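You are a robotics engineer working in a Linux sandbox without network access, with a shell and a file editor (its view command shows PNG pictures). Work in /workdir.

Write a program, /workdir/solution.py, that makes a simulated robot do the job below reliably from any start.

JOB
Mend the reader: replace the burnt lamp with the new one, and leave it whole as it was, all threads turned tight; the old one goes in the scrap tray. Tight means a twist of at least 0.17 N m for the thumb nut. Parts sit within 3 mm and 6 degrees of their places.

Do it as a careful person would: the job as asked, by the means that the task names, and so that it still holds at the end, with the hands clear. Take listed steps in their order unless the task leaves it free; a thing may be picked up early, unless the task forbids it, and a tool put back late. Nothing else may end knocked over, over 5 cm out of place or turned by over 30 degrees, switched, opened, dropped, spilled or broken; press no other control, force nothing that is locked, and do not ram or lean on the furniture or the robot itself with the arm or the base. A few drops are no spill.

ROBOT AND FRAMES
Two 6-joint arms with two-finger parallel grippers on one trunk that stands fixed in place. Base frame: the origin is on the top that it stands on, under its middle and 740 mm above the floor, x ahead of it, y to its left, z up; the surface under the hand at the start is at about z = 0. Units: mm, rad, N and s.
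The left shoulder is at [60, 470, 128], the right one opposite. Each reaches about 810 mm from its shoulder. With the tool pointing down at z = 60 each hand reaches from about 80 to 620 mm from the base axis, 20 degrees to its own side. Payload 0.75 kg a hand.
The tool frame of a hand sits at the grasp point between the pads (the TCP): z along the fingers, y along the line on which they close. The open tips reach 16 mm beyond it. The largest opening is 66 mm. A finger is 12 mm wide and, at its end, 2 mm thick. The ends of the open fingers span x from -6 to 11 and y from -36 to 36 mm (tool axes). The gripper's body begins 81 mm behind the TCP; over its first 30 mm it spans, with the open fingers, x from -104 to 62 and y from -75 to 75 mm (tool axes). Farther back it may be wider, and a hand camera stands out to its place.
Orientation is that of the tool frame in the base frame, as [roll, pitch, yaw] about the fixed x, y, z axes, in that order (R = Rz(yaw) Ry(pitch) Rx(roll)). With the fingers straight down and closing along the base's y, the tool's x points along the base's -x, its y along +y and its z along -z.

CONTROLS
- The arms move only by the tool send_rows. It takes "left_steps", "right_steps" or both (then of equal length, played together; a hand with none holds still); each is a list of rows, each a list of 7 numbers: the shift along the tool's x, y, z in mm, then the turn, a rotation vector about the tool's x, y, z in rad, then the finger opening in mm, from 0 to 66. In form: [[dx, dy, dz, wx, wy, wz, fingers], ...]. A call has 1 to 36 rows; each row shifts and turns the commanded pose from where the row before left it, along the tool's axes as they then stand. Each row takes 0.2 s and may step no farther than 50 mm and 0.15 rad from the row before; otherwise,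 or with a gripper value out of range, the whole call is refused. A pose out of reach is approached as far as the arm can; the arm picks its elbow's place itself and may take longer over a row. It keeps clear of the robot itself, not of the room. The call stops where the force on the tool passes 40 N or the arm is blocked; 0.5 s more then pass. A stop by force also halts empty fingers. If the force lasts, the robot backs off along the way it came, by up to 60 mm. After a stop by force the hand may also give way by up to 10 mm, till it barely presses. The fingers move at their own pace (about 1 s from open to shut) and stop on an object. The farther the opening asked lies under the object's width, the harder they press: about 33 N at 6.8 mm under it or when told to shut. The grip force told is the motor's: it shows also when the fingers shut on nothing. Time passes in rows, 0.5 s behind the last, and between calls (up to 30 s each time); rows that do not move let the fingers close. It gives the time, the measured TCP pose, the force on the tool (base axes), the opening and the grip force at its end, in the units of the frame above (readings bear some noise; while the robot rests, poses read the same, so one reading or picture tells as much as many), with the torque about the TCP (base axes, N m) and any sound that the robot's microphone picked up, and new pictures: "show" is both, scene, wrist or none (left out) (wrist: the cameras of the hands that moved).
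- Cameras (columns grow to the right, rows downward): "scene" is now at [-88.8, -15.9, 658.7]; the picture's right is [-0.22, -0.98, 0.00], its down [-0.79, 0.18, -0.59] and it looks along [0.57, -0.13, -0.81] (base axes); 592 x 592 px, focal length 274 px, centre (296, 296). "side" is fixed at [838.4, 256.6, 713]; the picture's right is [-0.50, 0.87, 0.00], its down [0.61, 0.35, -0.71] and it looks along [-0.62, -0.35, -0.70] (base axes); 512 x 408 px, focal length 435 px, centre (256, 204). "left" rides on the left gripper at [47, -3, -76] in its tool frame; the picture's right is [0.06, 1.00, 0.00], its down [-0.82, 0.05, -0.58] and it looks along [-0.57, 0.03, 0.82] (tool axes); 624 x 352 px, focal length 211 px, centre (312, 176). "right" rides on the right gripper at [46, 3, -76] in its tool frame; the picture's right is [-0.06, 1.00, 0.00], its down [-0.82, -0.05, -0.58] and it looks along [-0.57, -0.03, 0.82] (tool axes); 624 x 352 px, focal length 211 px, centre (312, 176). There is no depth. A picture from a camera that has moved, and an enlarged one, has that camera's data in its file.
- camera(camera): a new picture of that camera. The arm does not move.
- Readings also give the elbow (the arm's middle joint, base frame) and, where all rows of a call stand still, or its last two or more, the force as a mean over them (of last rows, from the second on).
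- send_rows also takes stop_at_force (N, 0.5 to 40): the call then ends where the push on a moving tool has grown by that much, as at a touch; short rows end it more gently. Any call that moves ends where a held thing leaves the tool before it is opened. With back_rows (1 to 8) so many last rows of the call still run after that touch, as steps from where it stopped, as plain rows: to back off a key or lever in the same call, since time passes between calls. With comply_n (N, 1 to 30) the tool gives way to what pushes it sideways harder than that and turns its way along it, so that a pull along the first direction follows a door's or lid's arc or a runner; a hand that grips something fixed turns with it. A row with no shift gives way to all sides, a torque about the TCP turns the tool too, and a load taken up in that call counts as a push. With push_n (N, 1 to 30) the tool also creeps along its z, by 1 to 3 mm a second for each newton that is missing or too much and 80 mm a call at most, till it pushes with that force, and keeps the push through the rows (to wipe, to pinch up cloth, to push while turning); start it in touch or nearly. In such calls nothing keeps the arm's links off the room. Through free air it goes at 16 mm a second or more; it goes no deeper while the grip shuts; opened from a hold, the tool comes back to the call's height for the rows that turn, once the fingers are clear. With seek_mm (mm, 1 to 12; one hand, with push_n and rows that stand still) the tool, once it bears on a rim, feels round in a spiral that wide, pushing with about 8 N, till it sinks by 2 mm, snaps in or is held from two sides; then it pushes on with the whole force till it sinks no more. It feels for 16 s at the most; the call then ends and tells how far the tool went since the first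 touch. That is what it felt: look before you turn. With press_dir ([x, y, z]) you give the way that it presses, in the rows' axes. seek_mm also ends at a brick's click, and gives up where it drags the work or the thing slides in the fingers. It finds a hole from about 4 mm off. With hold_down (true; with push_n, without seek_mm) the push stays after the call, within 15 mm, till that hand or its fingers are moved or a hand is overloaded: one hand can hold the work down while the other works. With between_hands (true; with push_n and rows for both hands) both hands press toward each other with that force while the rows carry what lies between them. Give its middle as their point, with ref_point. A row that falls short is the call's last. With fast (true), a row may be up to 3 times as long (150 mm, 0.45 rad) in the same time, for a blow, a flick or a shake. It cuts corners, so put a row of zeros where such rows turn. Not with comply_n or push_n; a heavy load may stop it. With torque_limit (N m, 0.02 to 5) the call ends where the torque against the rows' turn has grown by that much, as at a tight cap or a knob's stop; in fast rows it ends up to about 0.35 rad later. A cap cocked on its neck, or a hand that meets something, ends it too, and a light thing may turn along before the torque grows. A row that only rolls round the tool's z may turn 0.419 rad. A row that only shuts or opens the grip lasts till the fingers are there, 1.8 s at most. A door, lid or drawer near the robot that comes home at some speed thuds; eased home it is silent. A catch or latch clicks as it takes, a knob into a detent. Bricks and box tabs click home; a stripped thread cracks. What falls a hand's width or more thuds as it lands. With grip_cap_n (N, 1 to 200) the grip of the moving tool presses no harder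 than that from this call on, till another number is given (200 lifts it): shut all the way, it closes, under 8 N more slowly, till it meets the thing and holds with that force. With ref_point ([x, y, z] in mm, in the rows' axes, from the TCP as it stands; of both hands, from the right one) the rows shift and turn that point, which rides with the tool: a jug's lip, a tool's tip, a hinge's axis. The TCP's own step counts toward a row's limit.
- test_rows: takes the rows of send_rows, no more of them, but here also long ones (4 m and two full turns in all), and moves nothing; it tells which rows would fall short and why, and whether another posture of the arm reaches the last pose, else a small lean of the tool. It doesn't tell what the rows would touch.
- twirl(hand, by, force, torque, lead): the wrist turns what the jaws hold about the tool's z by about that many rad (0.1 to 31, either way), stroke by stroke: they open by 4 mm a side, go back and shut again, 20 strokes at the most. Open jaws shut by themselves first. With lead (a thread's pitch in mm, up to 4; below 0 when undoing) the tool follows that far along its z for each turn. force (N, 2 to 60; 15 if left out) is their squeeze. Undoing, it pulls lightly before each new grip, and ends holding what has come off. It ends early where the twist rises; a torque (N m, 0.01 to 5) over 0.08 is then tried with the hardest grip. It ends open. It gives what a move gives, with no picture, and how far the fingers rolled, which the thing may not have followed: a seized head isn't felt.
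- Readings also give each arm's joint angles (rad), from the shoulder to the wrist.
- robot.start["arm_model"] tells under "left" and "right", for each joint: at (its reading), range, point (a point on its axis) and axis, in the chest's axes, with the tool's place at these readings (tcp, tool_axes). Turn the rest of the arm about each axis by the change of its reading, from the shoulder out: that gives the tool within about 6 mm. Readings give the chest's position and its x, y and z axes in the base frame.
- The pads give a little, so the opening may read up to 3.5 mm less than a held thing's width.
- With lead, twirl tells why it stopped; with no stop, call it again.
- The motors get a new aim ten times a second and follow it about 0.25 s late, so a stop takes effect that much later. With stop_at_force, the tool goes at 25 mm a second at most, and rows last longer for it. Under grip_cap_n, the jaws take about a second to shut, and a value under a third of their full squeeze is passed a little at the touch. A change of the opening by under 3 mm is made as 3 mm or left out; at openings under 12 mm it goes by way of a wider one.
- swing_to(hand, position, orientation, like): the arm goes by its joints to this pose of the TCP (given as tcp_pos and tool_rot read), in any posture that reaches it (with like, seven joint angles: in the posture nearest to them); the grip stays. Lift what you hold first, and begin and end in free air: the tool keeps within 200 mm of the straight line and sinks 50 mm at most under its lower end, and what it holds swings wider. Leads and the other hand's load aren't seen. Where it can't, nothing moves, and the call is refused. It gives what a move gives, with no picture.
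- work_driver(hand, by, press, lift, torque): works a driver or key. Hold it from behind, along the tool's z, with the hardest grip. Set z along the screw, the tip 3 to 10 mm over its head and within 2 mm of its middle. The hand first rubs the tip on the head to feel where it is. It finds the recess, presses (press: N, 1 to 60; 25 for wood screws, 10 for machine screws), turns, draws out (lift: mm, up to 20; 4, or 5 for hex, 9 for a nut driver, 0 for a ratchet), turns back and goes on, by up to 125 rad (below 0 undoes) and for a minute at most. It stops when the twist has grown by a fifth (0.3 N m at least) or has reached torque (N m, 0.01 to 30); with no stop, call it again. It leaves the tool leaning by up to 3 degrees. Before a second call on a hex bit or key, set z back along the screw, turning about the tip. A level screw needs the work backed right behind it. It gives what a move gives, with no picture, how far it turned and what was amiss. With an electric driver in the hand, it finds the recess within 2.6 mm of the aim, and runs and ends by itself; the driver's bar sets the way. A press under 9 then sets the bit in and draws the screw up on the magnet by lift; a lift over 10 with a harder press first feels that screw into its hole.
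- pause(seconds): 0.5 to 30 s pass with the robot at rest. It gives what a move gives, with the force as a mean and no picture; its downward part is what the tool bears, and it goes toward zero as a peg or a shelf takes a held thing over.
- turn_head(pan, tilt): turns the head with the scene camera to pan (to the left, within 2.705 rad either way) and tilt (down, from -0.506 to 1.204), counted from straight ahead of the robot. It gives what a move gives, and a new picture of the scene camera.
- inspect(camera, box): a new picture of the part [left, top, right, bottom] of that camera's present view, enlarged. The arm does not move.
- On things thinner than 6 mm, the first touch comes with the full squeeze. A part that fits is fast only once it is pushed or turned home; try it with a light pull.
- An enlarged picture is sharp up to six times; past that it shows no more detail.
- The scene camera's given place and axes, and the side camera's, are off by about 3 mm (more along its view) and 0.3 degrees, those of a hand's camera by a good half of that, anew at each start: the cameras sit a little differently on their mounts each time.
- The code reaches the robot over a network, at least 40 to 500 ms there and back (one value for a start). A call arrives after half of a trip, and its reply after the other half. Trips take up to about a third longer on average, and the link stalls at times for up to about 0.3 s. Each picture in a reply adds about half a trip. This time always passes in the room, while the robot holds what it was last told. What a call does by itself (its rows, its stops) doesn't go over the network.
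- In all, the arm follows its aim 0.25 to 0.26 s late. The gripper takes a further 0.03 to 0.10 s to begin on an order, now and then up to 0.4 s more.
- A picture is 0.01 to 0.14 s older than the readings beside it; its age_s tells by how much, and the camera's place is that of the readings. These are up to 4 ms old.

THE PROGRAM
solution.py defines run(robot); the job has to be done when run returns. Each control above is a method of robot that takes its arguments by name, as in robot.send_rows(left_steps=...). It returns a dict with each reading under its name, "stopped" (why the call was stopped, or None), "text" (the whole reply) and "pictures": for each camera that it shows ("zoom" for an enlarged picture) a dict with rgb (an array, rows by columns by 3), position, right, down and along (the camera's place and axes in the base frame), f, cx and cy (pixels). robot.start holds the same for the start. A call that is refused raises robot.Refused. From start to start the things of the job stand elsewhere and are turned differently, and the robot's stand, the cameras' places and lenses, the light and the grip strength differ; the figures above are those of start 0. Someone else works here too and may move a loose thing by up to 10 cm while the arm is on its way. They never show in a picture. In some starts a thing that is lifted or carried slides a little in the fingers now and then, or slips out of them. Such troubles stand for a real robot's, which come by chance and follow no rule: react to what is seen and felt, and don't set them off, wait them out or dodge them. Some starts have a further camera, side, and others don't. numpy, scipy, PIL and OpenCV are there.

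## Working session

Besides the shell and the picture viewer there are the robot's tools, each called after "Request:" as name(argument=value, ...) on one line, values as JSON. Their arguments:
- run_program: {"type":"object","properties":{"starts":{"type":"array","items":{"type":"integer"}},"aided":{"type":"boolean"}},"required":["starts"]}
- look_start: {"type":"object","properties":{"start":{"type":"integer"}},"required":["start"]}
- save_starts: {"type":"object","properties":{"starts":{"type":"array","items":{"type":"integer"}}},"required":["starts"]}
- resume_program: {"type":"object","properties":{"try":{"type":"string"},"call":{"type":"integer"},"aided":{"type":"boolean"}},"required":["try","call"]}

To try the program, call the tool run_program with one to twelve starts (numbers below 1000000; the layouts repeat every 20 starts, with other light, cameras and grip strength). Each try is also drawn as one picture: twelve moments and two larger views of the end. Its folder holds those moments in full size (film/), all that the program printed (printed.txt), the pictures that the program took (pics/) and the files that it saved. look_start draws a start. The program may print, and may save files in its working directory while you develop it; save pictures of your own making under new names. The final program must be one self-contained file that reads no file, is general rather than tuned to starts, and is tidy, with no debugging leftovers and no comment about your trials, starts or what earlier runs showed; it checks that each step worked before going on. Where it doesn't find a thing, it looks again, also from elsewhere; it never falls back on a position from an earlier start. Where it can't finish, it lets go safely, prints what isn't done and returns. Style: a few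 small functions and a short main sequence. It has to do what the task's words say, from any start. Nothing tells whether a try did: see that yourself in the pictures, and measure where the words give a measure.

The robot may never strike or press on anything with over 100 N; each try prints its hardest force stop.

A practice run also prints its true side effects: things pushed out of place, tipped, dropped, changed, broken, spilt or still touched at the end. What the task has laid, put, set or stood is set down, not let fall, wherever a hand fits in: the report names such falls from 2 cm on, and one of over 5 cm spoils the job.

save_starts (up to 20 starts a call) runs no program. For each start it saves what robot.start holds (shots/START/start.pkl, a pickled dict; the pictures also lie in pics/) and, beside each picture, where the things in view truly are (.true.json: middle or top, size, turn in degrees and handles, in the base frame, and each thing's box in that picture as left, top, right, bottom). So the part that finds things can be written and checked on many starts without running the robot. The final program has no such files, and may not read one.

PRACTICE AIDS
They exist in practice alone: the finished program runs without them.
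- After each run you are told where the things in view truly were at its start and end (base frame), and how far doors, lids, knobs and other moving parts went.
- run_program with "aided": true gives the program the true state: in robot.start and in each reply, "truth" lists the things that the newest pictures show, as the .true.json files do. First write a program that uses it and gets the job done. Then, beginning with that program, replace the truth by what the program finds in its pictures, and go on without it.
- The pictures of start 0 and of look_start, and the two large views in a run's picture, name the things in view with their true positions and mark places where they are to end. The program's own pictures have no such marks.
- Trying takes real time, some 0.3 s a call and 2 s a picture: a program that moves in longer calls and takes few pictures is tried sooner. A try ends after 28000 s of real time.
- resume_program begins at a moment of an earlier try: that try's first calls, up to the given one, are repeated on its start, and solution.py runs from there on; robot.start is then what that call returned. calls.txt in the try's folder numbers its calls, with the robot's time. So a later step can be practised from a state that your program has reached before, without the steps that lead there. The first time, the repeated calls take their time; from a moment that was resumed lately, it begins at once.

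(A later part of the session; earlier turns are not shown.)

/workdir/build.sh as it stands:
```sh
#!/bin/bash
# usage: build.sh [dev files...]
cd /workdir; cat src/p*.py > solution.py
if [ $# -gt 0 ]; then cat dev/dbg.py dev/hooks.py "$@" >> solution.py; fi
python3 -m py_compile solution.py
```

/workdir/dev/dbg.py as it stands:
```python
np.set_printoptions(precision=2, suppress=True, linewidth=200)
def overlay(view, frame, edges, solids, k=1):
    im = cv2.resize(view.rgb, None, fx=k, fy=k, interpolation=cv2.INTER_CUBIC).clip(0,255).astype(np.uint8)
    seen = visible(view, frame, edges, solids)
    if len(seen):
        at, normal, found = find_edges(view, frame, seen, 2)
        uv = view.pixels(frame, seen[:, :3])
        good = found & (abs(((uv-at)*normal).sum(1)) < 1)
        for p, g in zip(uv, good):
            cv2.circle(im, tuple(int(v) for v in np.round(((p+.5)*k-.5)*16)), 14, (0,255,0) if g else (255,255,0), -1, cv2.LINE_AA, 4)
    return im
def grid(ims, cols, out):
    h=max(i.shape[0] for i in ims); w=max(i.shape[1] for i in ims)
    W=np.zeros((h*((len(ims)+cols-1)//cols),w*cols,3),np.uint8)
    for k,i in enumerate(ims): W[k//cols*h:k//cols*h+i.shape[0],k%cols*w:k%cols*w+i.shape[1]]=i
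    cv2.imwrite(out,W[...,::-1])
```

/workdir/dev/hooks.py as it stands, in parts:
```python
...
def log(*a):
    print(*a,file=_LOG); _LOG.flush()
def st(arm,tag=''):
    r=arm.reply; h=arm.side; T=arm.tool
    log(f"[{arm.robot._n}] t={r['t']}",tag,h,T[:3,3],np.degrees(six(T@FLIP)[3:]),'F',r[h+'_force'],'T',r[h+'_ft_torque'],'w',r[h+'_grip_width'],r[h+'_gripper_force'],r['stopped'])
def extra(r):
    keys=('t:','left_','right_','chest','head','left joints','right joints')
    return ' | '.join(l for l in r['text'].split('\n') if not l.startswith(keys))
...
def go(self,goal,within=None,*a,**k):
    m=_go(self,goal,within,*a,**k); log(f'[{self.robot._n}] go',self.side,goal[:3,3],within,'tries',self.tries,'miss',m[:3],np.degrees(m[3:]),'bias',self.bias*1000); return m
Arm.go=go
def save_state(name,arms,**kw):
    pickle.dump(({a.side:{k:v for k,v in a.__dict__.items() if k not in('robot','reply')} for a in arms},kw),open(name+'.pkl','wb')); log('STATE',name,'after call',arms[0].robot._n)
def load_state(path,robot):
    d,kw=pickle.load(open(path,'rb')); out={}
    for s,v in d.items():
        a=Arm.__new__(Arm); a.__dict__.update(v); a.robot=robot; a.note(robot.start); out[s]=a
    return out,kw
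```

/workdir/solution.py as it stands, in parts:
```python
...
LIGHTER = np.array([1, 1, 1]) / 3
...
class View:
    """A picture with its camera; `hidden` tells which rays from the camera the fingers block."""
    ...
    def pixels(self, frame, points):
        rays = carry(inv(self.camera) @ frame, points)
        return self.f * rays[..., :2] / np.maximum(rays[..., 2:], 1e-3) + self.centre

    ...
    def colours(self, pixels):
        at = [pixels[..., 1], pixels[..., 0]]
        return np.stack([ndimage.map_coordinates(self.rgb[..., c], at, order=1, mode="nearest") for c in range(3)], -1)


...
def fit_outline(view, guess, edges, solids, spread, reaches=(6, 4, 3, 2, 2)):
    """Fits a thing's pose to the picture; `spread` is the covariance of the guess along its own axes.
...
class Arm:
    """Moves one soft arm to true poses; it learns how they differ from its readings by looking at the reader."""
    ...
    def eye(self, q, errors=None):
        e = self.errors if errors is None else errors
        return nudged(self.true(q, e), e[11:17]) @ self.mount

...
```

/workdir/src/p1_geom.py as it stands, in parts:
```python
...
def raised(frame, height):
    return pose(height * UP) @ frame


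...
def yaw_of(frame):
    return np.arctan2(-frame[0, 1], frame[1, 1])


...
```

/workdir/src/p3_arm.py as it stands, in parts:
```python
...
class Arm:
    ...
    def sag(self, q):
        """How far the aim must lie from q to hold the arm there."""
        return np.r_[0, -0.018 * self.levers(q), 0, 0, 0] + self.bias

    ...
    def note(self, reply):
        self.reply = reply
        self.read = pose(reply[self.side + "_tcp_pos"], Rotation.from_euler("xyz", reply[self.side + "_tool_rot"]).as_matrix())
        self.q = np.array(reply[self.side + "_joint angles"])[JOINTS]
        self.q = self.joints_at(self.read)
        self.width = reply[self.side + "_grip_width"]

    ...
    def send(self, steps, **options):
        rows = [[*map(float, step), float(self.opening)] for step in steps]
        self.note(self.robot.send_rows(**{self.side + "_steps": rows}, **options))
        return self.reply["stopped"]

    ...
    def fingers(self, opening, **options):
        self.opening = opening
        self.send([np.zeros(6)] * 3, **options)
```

View /workdir/pics/m.png

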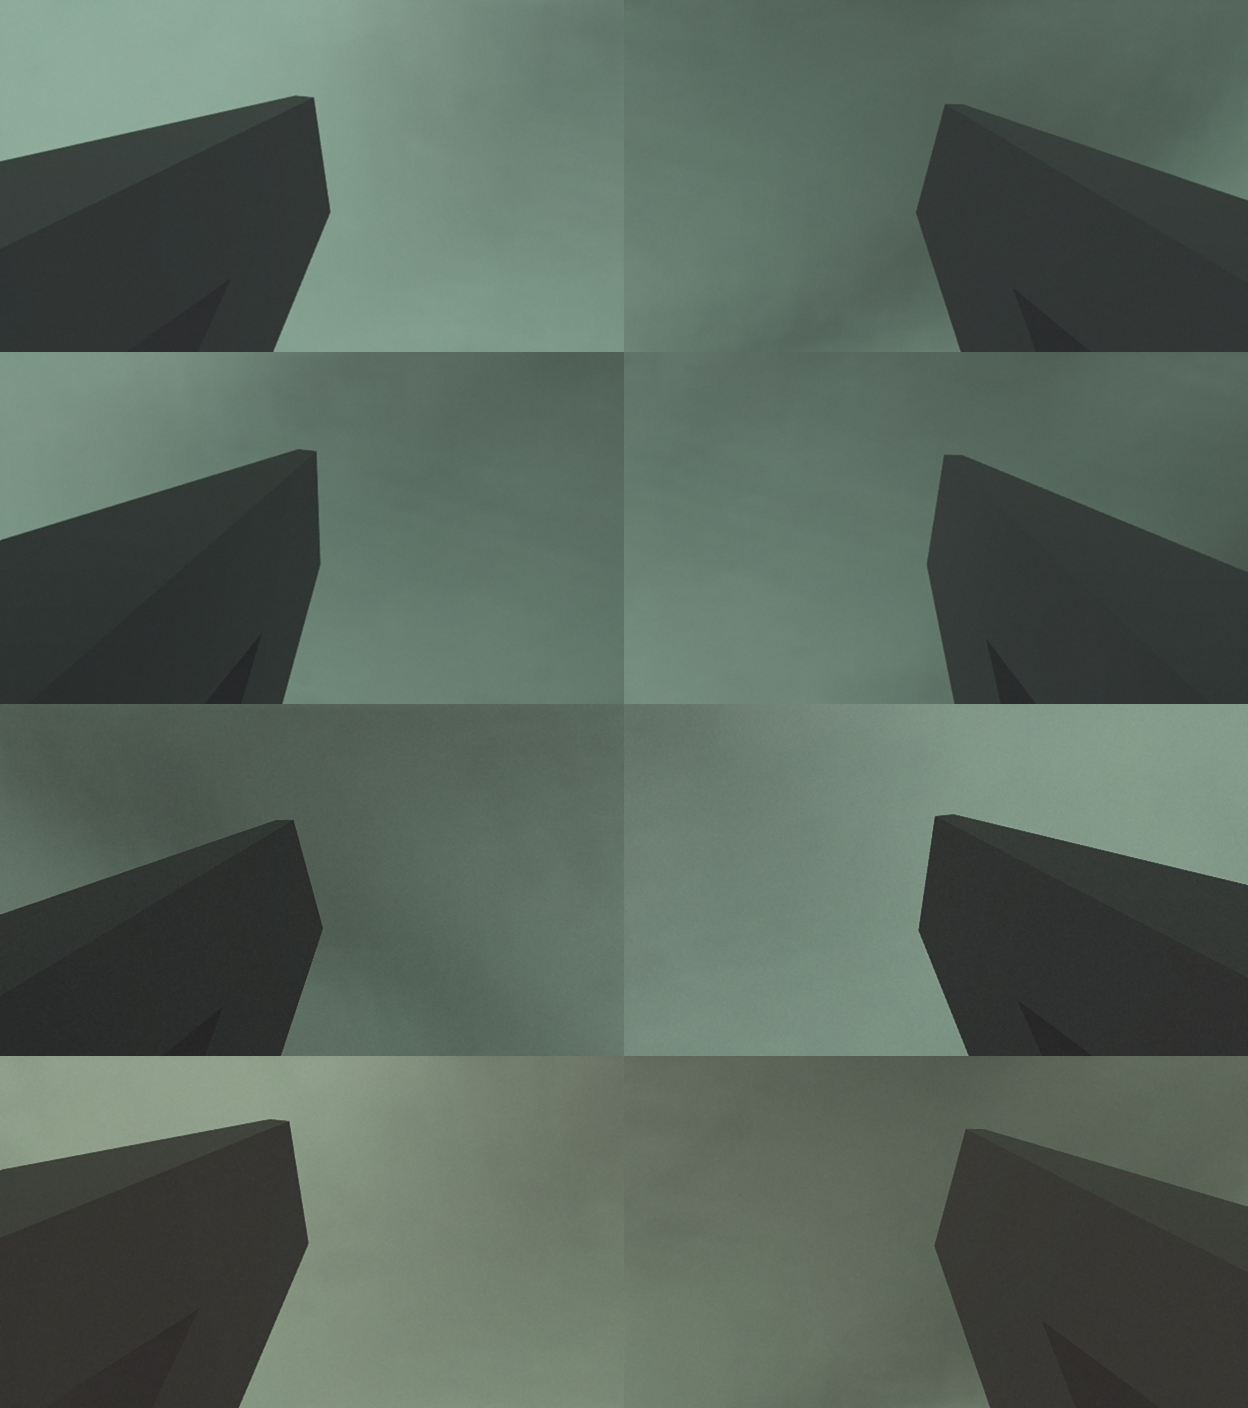

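View /workdir/runs/014_start4/cal.png

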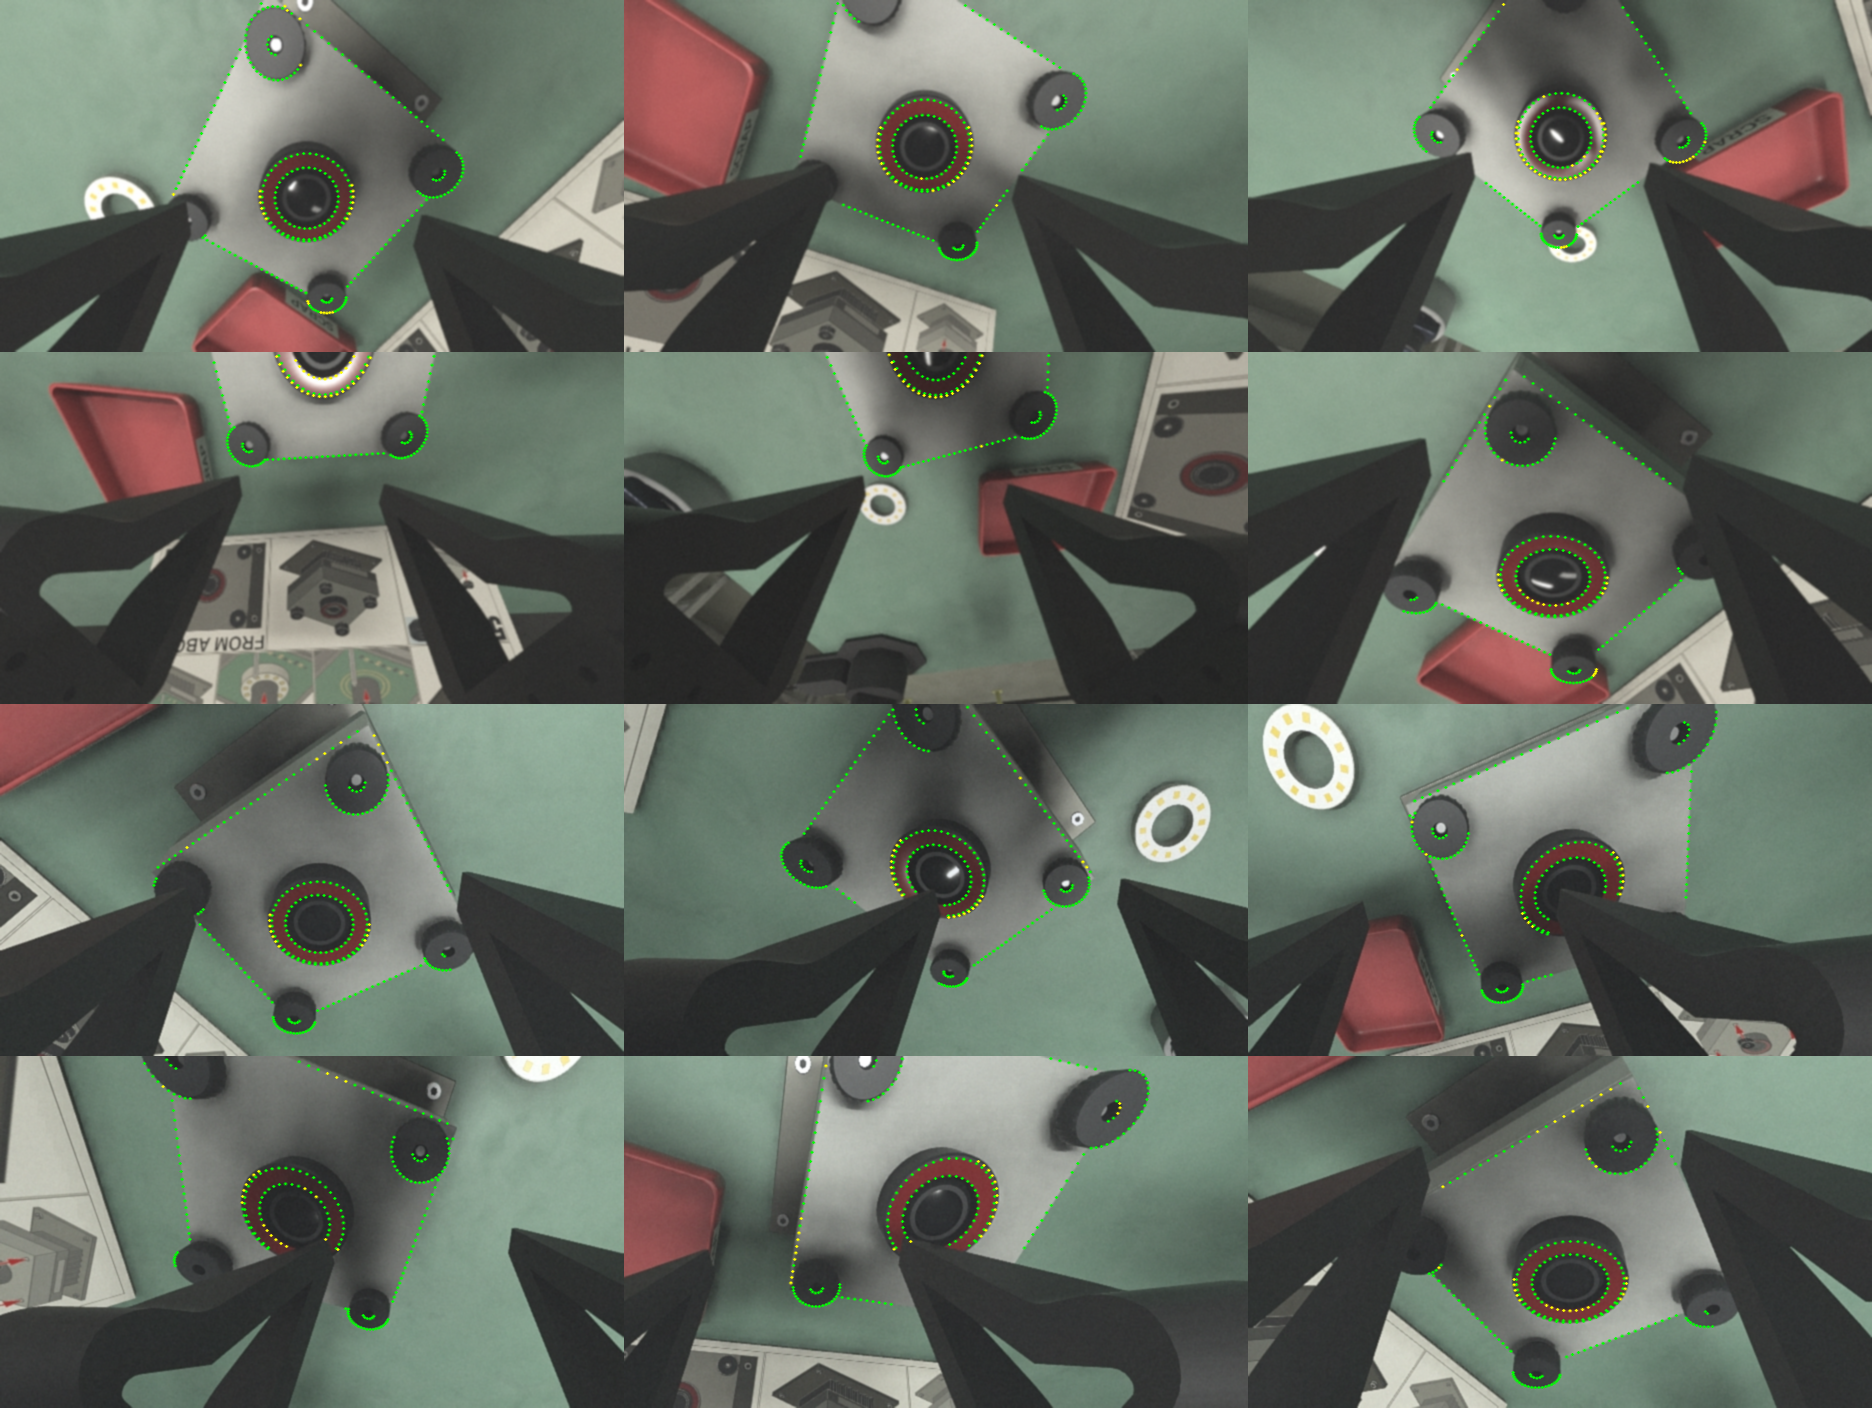

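```bash
cd /workdir && ./build.sh; cat > /tmp/a.py <<'EOF'
import pickle,numpy as np,sys,types,json
sys.path.insert(0,'/workdir')
from solution import *
np.set_printoptions(precision=2,suppress=True,linewidth=200)
for s,touch in ((0,(3.2,-4)),(1,(-.3,-3.7)),(5,(.7,2.1)),(4,(-.3,5))):
    D=pickle.load(open(f'/workdir/runs/014_start{s}/tips.pkl','rb'))
    rb=types.SimpleNamespace(start=pickle.load(open(f'/workdir/shots/{s}/start.pkl','rb')))
    for k,v in D.items():
        A=Arm(rb,k[0]); ys=[]
        for sg,pic in zip((-1,1),v[1:]):
            V=View(pic); V.camera=A.mount
            E=np.array([[x,sg*v[0]/2,16,0,-sg,0,*LIGHTER,0] for x in np.linspace(-1,6,20)])
            f,I,sh=fit_outline(V,np.eye(4),E,[],np.diag([1e-6,4,1e-6,1e-9,1e-9,1e-9]),(40,20,10,4,3))
            ys.append(sg*v[0]/2+f[1,3])
        sep=ys[1]-ys[0]
        print(s,k,np.array(ys),round(sep,2),'dz',round((v[0]/sep-1)*101/0.82*0.82,2),touch[k[0]=='right'],A.mount[:3,3])
EOF
python3 /tmp/a.py
```

```text
0 ('left', 66) [-32.47  31.66] 64.13 dz 2.95 3.2 [ 46.1   -2.93 -75.8 ]
0 ('left', 30) [-14.94  14.09] 29.03 dz 3.03 3.2 [ 46.1   -2.93 -75.8 ]
0 ('right', 66) [-33.44  31.59] 65.04 dz 1.49 -4 [ 46.59   2.16 -75.71]
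0 ('right', 30) [-15.65  13.8 ] 29.44 dz 1.56 -4 [ 46.59   2.16 -75.71]
1 ('left', 66) [-33.99  32.71] 66.7 dz -1.06 -0.3 [ 45.9   -2.77 -76.12]
1 ('left', 30) [-15.72  14.46] 30.18 dz -0.93 -0.3 [ 45.9   -2.77 -76.12]
1 ('right', 66) [-31.62  35.03] 66.65 dz -0.98 -3.7 [ 46.99   2.61 -76.18]
1 ('right', 30) [-13.38  16.78] 30.16 dz -0.86 -3.7 [ 46.99   2.61 -76.18]
5 ('left', 66) [-33.64  31.75] 65.39 dz 1.1 0.7 [ 46.68  -3.33 -75.52]
5 ('left', 30) [-15.71  13.87] 29.58 dz 1.77 0.7 [ 46.68  -3.33 -75.52]
5 ('right', 66) [-31.19  33.64] 64.83 dz 1.98 2.1 [ 46.49   3.16 -76.21]
5 ('right', 30) [-13.45  15.9 ] 29.35 dz 2.6 2.1 [ 46.49   3.16 -76.21]
4 ('left', 66) [-33.49  32.64] 66.13 dz -0.19 -0.3 [ 45.95  -2.73 -75.62]
4 ('left', 30) [-15.34  14.59] 29.93 dz 0.23 -0.3 [ 45.95  -2.73 -75.62]
4 ('right', 66) [-31.63  31.88] 63.52 dz 3.95 5 [ 46.73   2.66 -75.91]
4 ('right', 30) [-14.24  14.51] 28.74 dz 4.41 5 [ 46.73   2.66 -75.91]
```

```bash
cd /workdir && python3 - <<'EOF'
s=open('dev/hooks.py').read()
s=s[:s.index('def save_state')]+'''def save_state(name,arms,**kw):
    pickle.dump(({a.side:{k:(v if k!='whole' else {kk:vv for kk,vv in v.__dict__.items() if kk!='hidden'}) for k,v in a.__dict__.items() if k not in('robot','reply')} for a in arms},kw),open(name+'.pkl','wb')); log('STATE',name,'after call',arms[0].robot._n-1,'t',max(a.reply['t'] for a in arms))
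def load_state(path,robot):
    d,kw=pickle.load(open(path,'rb')); out={}
    for s,v in d.items():
        a=Arm.__new__(Arm); a.__dict__.update(v); a.robot=robot; a.note(robot.start); out[s]=a
        if 'whole' in v: a.whole=View.__new__(View); a.whole.__dict__.update(v['whole'])
    return out,kw
'''
open('dev/hooks.py','w').write(s)
EOF
cat > dev/e10.py <<'EOF'
hand=hand_at
def nut(robot):
    r=robot.inspect(camera='side',box=[300,190,380,260]); log([ (t['centre'],t['yaw'],t['tilt'],t['foot_top_z']) for t in r['truth'] if t['name']=='thumb nut'][0])
def roll(A,to,step=0.41,**k):
    d=to-A.aim[5]; n=int(np.ceil(abs(d)/step))
    A.aim=A.aim.copy(); A.aim[5]=to
    s=A.send([[0,0,0,0,0,-d/n]]*n+[np.zeros(6)]*0,**k)
    if s: A.aim=A.q+A.sag(A.q)
    return s
def run(robot):
    A,kw=load_state('/workdir/runs/011_start0/s2.pkl',robot); L=A['left']; c=kw['c']
    L.fingers(40,grip_cap_n=200); L.go(raised(L.tool,20)); L.go(hand(c+[-47,47,130],1)); L.go(hand(c+[-47,47,110],1),0.8); L.fingers(0); st(L,'shut'); nut(robot)
    for i in range(10):
        roll(L,L.aim[5]-0.06,0.02); st(L,'turn'); log('lag',(L.q-L.aim)[5]*1000,L.q[5]*1000,extra(L.reply))
        if i%3==2: nut(robot)
    for i in range(4):
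        roll(L,L.aim[5]+0.04,0.02); st(L,'unturn'); log('lag',(L.q-L.aim)[5]*1000,L.q[5]*1000,extra(L.reply))
    nut(robot)
    for i in range(14):
        roll(L,L.aim[5]-0.12,0.03); st(L,'turn'); log('lag',(L.q-L.aim)[5]*1000,L.q[5]*1000,extra(L.reply))
        if i%3==2: nut(robot)
    L.fingers(36); L.go(hand(c+[-47,47,110],yaw_of(L.tool)),0.8); L.fingers(0); st(L,'shut'); nut(robot)
    for i in range(6):
        roll(L,L.aim[5]+0.04,0.02); st(L,'unturn'); log('lag',(L.q-L.aim)[5]*1000,L.q[5]*1000,extra(L.reply))
        if i%3==2: nut(robot)
    L.fingers(36); L.go(raised(L.tool,30)); L.go(hand(c+[47,47,135],-0.3)); L.go(hand(c+[47,47,110],-0.3),0.8); L.fingers(0); st(L,'shut')
    for i in range(8):
        roll(L,L.aim[5]-0.04,0.02); st(L,'turn original'); log('lag',(L.q-L.aim)[5]*1000,L.q[5]*1000,extra(L.reply))
    for i in range(8):
        roll(L,L.aim[5]+0.08,0.02); st(L,'unturn original'); log('lag',(L.q-L.aim)[5]*1000,L.q[5]*1000,extra(L.reply))
EOF
./build.sh dev/e10.py
```

```text
(no output)
```

Request:
resume_program(try="011_start0", call=207, aided=true)

```text
start 0: the program ran to its end; ended at 456 s after 80 calls; force stops 0; side effects: cr nut1 is still touched; picture: runs/015_start0/film.png
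truly, at the start (base frame, mm): new lamp middle [137.0, -154.0, 6.0], turned 14.0 degrees; reader cover middle [330.0, 100.0, 81.0], turned -90.0 degrees; thumb nut middle [283.0, 147.0, 95.0], turned -90.0 degrees; thumb nut middle [377.0, 147.0, 95.0], turned -90.0 degrees; thumb nut middle [283.0, 53.0, 95.0], turned -90.0 degrees; thumb nut middle [377.0, 53.0, 95.0], turned -90.0 degrees; scrap top [420.0, -160.0, 4.0], turned -90.0 degrees; scrap tray middle [420.0, -160.0, 15.0], turned -90.0 degrees; leaflet middle [599.0, 60.0, 133.0], turned -92.0 degrees
truly, at the end (base frame, mm): new lamp middle [137.0, -154.0, 6.0], turned 14.0 degrees; reader cover middle [330.0, 100.0, 81.0], turned -90.0 degrees; thumb nut middle [283.0, 147.0, 95.0], turned 31.0 degrees; thumb nut middle [377.0, 147.0, 95.0], turned -74.0 degrees; thumb nut middle [283.0, 53.0, 95.0], turned -90.0 degrees; thumb nut middle [377.0, 53.0, 95.0], turned -90.0 degrees; scrap top [420.0, -160.0, 4.0], turned -90.0 degrees; leaflet middle [599.0, 60.0, 133.0], turned -92.0 degrees; scrap tray middle [420.0, -160.0, 15.0], turned -90.0 degrees
```

```bash
cd /workdir; cat runs/015_start0/log.txt | grep -v '\] go' | sed 's/left//; s/None//' | awk '/^lag/{printf " %s %.1f %s %s %s\n",$1,$2,$4,$5,$6; next} /turn/{printf "%s",$0; next} {print}' | sed 's/F \[[^]]*\]//; s/^\[[0-9]*\] t=[0-9.]* //' | cut -c1-170
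```

```text
shut  [283.08 146.91 109.69] [ 0.    0.06 57.49]  T [0.11, 0.03, -0.08] w 23.7 32.4 
([283.0, 147.0, 95.0], 52.0, 0, [88.0, 103.0])
turn  [283.09 146.99 109.62] [ 0.06  0.3  55.61]  T [0.01, 0.14, 0.49] w 23.7 32.8  lag 25.1   
turn  [283.21 146.98 109.64] [-0.03  0.25 52.4 ]  T [-0.09, 0.08, 0.54] w 23.7 33.0  lag 29.4   
turn  [283.32 147.17 109.54] [-0.04  0.23 48.91]  T [-0.04, 0.09, 0.51] w 23.9 33.1  lag 28.4   
([283.0, 147.0, 95.0], 46.0, 0, [88.0, 103.0])
turn  [283.6  147.38 109.51] [ 0.11  0.25 45.36]  T [-0.01, 0.08, 0.47] w 23.9 33.1  lag 25.8   
turn  [283.59 147.29 109.4 ] [ 0.11  0.18 41.83]  T [-0.1, 0.02, 0.45] w 23.9 33.5  lag 25.1   
turn  [283.75 147.37 109.34] [ 0.06  0.36 38.55]  T [-0.06, 0.05, 0.34] w 23.7 32.9  lag 24.9   
([283.0, 147.0, 95.0], 45.0, 0, [88.0, 103.0])
turn  [284.12 147.88 109.49] [ 0.07  0.09 34.9 ]  T [-0.08, 0.05, 0.38] w 23.4 32.8  lag 23.7   
turn  [283.85 147.54 109.46] [-0.04  0.32 31.52]  T [-0.08, 0.06, 0.37] w 23.4 33.1  lag 21.9   
turn  [283.63 147.27 109.43] [ 0.    0.25 28.37]  T [0.0, 0.02, 0.49] w 23.1 33.2  lag 29.0   
([283.0, 147.0, 95.0], 44.0, 0, [88.0, 103.0])
turn  [283.32 147.06 109.44] [-0.03  0.24 24.94]  T [-0.11, -0.06, 0.56] w 23.1 32.8  lag 30.1   
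unturn  [283.22 147.06 109.44] [-0.03  0.24 24.94]  T [0.12, 0.0, -0.21] w 23.1 32.9  lag -9.7   
unturn  [283.13 147.05 109.36] [-0.04  0.31 26.83]  T [0.03, 0.03, -0.35] w 23.1 32.7  lag -17.5   
unturn  [283.12 147.07 109.33] [ 0.04  0.28 28.94]  T [0.01, 0.02, -0.45] w 23.1 32.6  lag -19.8   
unturn  [283.1  147.06 109.34] [ 0.04  0.33 31.12]  T [0.1, 0.1, -0.42] w 23.1 32.9  lag -22.5   
([283.0, 147.0, 95.0], 45.0, 0, [88.0, 103.0])
turn  [283.22 146.95 109.24] [ 0.09  0.34 27.05]  T [-0.11, -0.18, 0.52] w 23.1 33.0  lag 26.6   
turn  [282.62 146.84 109.24] [ 0.09  0.39 20.52]  T [0.08, -0.05, 0.57] w 23.4 32.5  lag 33.7   
turn  [281.48 146.35 109.14] [ 0.19  0.54 13.23]  T [-0.08, -0.04, 0.54] w 23.7 33.1  lag 28.4   
([283.0, 147.0, 95.0], 39.0, 0, [88.0, 103.0])
turn  [279.96 146.51 109.25] [0.24 0.79 5.82]  T [0.28, 0.05, 0.44] w 23.4 32.9  lag 19.7   
turn  [278.73 147.05 109.19] [ 0.29  1.02 -1.03]  T [-0.03, -0.12, 0.41] w 22.9 33.0  lag 20.2   
turn  [277.71 147.33 109.29] [ 0.34  1.3  -7.54]  T [-0.02, 0.09, 0.6] w 22.9 32.5  lag 26.3   
([283.0, 147.0, 95.0], 37.0, 0, [88.0, 103.0])
turn  [276.97 148.19 108.99] [  0.42   1.37 -14.09]  T [0.17, 0.01, 0.8] w 22.4 32.8  lag 33.3   
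turn  [276.62 149.1  109.12] [  0.64   1.48 -21.86]  T [-0.04, -0.13, 0.47] w 21.8 33.2  lag 19.6   
turn  [275.79 150.73 109.  ] [  0.85   1.78 -28.44]  T [-0.19, -0.04, 0.44] w 21.1 32.7  lag 25.1   
([283.0, 147.0, 95.0], 31.0, 0, [88.0, 103.0])
turn  [275.56 151.82 109.29] [  0.82   2.04 -34.66]  T [0.29, 0.08, 0.8] w 20.5 33.4  lag 34.4   
turn  [275.32 153.9  109.15] [  0.93   2.13 -42.7 ]  T [-0.15, -0.16, 0.24] w 19.5 33.1  lag 14.5   
turn  [275.47 155.72 109.26] [  1.16   2.39 -49.44]  T [-0.17, -0.24, 0.38] w 17.9 32.7  lag 16.9   
([283.0, 147.0, 95.0], 30.0, 0, [88.0, 103.0])
turn  [275.84 157.28 109.12] [  1.23   2.71 -56.27]  T [-0.25, -0.18, 0.1] w 16.9 33.4  lag 15.8   
turn  [276.74 159.26 108.99] [  1.28   3.08 -63.28]  T [-0.1, -0.18, 0.13] w 14.6 32.9  lag 10.2   
shut  [282.98 147.38 109.38] [  0.08  -0.13 -63.4 ]  T [0.06, 0.13, 0.12] w 23.9 32.7 
([283.0, 147.0, 95.0], 30.0, 0, [88.0, 103.0])
unturn  [282.9  147.42 109.38] [  0.08  -0.4  -62.41]  T [-0.14, -0.03, -0.41] w 23.9 33.1  lag -19.3   
unturn  [282.76 147.63 109.33] [  0.2   -0.32 -60.41]  T [0.12, -0.07, -0.43] w 23.9 32.7  lag -23.0   
unturn  [282.66 147.74 109.43] [  0.24  -0.35 -58.06]  T [0.02, 0.1, -0.43] w 23.9 33.1  lag -21.3   
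([283.0, 147.0, 95.0], 30.0, 0, [88.0, 103.0])
unturn  [282.26 147.74 109.72] [  0.21  -0.25 -55.37]  T [0.07, -0.21, -0.42] w 23.9 32.9  lag -14.6   
unturn  [281.95 147.92 109.73] [  0.2   -0.17 -52.9 ]  T [-0.02, -0.12, -0.32] w 23.4 32.7  lag -11.8   
unturn  [281.65 148.21 109.55] [  0.19  -0.1  -50.66]  T [0.1, 0.23, -0.25] w 23.4 32.8  lag -13.1   
([283.0, 147.0, 95.0], 31.0, 0, [88.0, 103.0])
shut  [376.87 146.9  110.34] [ -0.06  -0.07 -17.1 ]  T [-0.01, -0.1, 0.01] w 23.1 33.3 
turn original  [376.81 146.91 110.31] [  0.08   0.17 -18.68]  T [-0.05, -0.01, 0.24] w 23.1 33.1  lag 11.3   
turn original  [376.91 146.91 110.29] [  0.16   0.36 -20.55]  T [-0.24, -0.11, 0.27] w 23.1 33.3  lag 18.2   
turn original  [376.91 146.89 110.3 ] [  0.15   0.36 -23.07]  T [0.11, -0.29, 0.26] w 23.1 32.8  lag 14.3   
turn original  [376.9  146.9  110.29] [  0.15   0.43 -25.15]  T [0.09, -0.17, 0.31] w 23.1 33.0  lag 17.7   
turn original  [376.91 146.92 110.18] [  0.2    0.4  -27.68]  T [0.16, -0.23, 0.34] w 23.1 33.6  lag 14.2   
turn original  [376.92 146.9  110.2 ] [  0.15   0.38 -29.8 ]  T [0.15, 0.14, 0.47] w 23.1 33.3  lag 17.0   
turn original  [376.9  146.9  110.19] [  0.13   0.45 -31.87]  T [0.01, 0.25, 0.41] w 23.1 33.2  lag 20.4   
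turn original  [376.89 146.9  110.18] [  0.16   0.44 -34.23]  T [0.13, 0.15, 0.45] w 23.1 32.4  lag 19.7   
unturn original  [377.21 146.72 110.18] [  0.21   0.34 -31.59]  T [-0.09, 0.06, -0.35] w 23.1 32.8  lag -13.4   
unturn original  [377.32 146.71 110.17] [  0.24   0.29 -26.75]  T [-0.24, 0.15, -0.33] w 23.1 33.3  lag -8.8   
unturn original  [377.29 146.73 110.14] [  0.35   0.26 -22.22]  T [-0.05, 0.01, -0.27] w 23.1 33.0  lag -8.6   
unturn original  [377.29 146.72 110.14] [  0.39   0.21 -17.61]  T [-0.07, 0.05, -0.21] w 23.1 33.1  lag -7.7   
unturn original  [377.29 146.81 110.15] [  0.36   0.28 -12.84]  T [-0.13, 0.07, -0.21] w 23.1 32.7  lag -5.7   
unturn original  [377.28 146.82 110.13] [ 0.44  0.21 -8.24]  T [0.02, 0.11, -0.17] w 23.1 33.4  lag -4.3   
unturn original  [377.68 146.93 110.23] [ 0.44  0.15 -3.47]  T [-0.23, 0.09, -0.13] w 23.1 32.7  lag -1.6   
unturn original  [377.65 146.96 110.2 ] [0.52 0.17 1.12]  T [-0.16, 0.08, -0.12] w 23.1 33.2  lag -1.3   
```

```bash
cd /workdir && cat > /tmp/a.py <<'EOF'
import pickle,numpy as np,sys,types,json
sys.path.insert(0,'/workdir')
from solution import *
ims=[]
for s in (0,5,13,18):
    st=pickle.load(open(f'/workdir/shots/{s}/start.pkl','rb'))
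    for cam in ('scene','side'):
        if cam not in st['pictures']: ims.append(ims[-1]*0); continue
        v=View(st['pictures'][cam])
        X,Y=np.meshgrid(np.arange(700,-200,-2.),np.arange(700,-700,-2.),indexing='ij')
        im=v.colours(v.pixels(np.eye(4),np.stack([X,Y,0*X],-1))).clip(0,255).astype(np.uint8).copy()
        im[::50]=im[::50]//2+100; im[:,::50]=im[:,::50]//2+100; im[350]=255; im[:,350]=255
        ims.append(im)
cv2.imwrite('/workdir/pics/m.png',np.vstack([np.hstack(ims[i:i+2]) for i in range(0,6,2)])[...,::-1])
for s in range(20):
    st=pickle.load(open(f'/workdir/shots/{s}/start.pkl','rb')); p=st['pictures']['scene']
    print(s,np.round(p['position']),round(p['f']),st['head pan, tilt'],st['chest position'],st['left_tcp_pos'],st['right_tcp_pos'])
EOF
python3 /tmp/a.py
```

```text
0 [-89. -16. 659.] 274 [-0.22, 0.944] [-0.1, 0.0, 128.1] [318.5, 154.4, 255.2] [338.5, -94.5, 253.7]
1 [-102.  -10.  645.] 291 [-0.168, 1.154] [0.0, 0.1, 128.0] [316.9, 157.1, 254.6] [325.3, -135.1, 254.5]
2 [-92. -26. 659.] 253 [-0.365, 0.942] [0.0, -0.1, 128.0] [327.0, 134.3, 254.1] [315.0, -158.9, 254.7]
3 [-94. -16. 652.] 262 [-0.239, 1.033] [0.4, 0.0, 128.0] [320.0, 150.0, 254.2] [331.1, -121.1, 253.7]
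4 [-89.   1. 656.] 254 [0.017, 0.976] [0.1, -0.0, 128.1] [316.1, 159.6, 254.5] [332.1, -119.1, 253.9]
5 [-98.  -0. 647.] 221 [0.0, 1.114] [0.0, -0.0, 127.9] [329.2, 128.0, 254.2] [333.3, -112.7, 253.8]
6 [-86. -14. 661.] 288 [-0.194, 0.908] [0.0, -0.0, 128.1] [270.3, 102.5, 290.0] [266.1, -110.5, 286.2]
7 [-100.  -15.  647.] 232 [-0.244, 1.117] [0.0, -0.1, 127.9] [329.7, 127.1, 254.1] [260.5, -123.7, 296.0]
8 [-100.    4.  646.] 290 [0.058, 1.14] [0.0, 0.0, 128.0] [300.1, 187.5, 254.7] [282.2, -55.3, 281.4]
9 [-98.   9. 648.] 234 [0.15, 1.108] [-0.1, 0.0, 127.9] [301.8, 184.6, 255.2] [284.4, -37.5, 253.4]
10 [-93.  -5. 652.] 226 [-0.079, 1.044] [0.1, -0.0, 128.0] [304.6, 180.4, 278.2] [325.9, -133.5, 254.4]
11 [-97. -13. 649.] 245 [-0.204, 1.082] [0.2, 0.2, 128.1] [320.9, 149.1, 253.8] [323.1, -141.9, 254.2]
12 [-90.   1. 655.] 274 [0.01, 0.997] [0.0, 0.1, 128.0] [298.7, 191.3, 290.3] [338.4, -95.9, 253.3]
13 [-103.    4.  643.] 247 [0.075, 1.189] [-0.2, 0.2, 127.8] [298.9, 189.5, 255.0] [280.7, -64.7, 293.1]
14 [-99.   1. 646.] 305 [0.017, 1.127] [-0.2, -0.1, 128.0] [305.0, 178.6, 255.1] [340.4, -88.9, 253.1]
15 [-93.  -1. 652.] 254 [-0.021, 1.04] [0.0, 0.1, 128.0] [297.5, 192.4, 255.0] [285.2, -38.0, 253.4]
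16 [-97.  -6. 648.] 286 [-0.086, 1.094] [0.2, 0.1, 128.0] [312.6, 165.6, 254.9] [329.6, -125.1, 253.6]
17 [-94.  16. 653.] 236 [0.236, 1.021] [0.2, 0.0, 127.9] [296.0, 193.9, 255.5] [341.4, -86.0, 253.8]
18 [-100.  -20.  648.] 273 [-0.319, 1.1] [-0.1, -0.2, 128.0] [342.4, 87.5, 253.3] [309.6, -170.2, 291.0]
19 [-105.  -10.  642.] 253 [-0.185, 1.201] [0.1, 0.1, 127.9] [303.3, 182.5, 254.9] [344.0, -73.1, 253.6]
```

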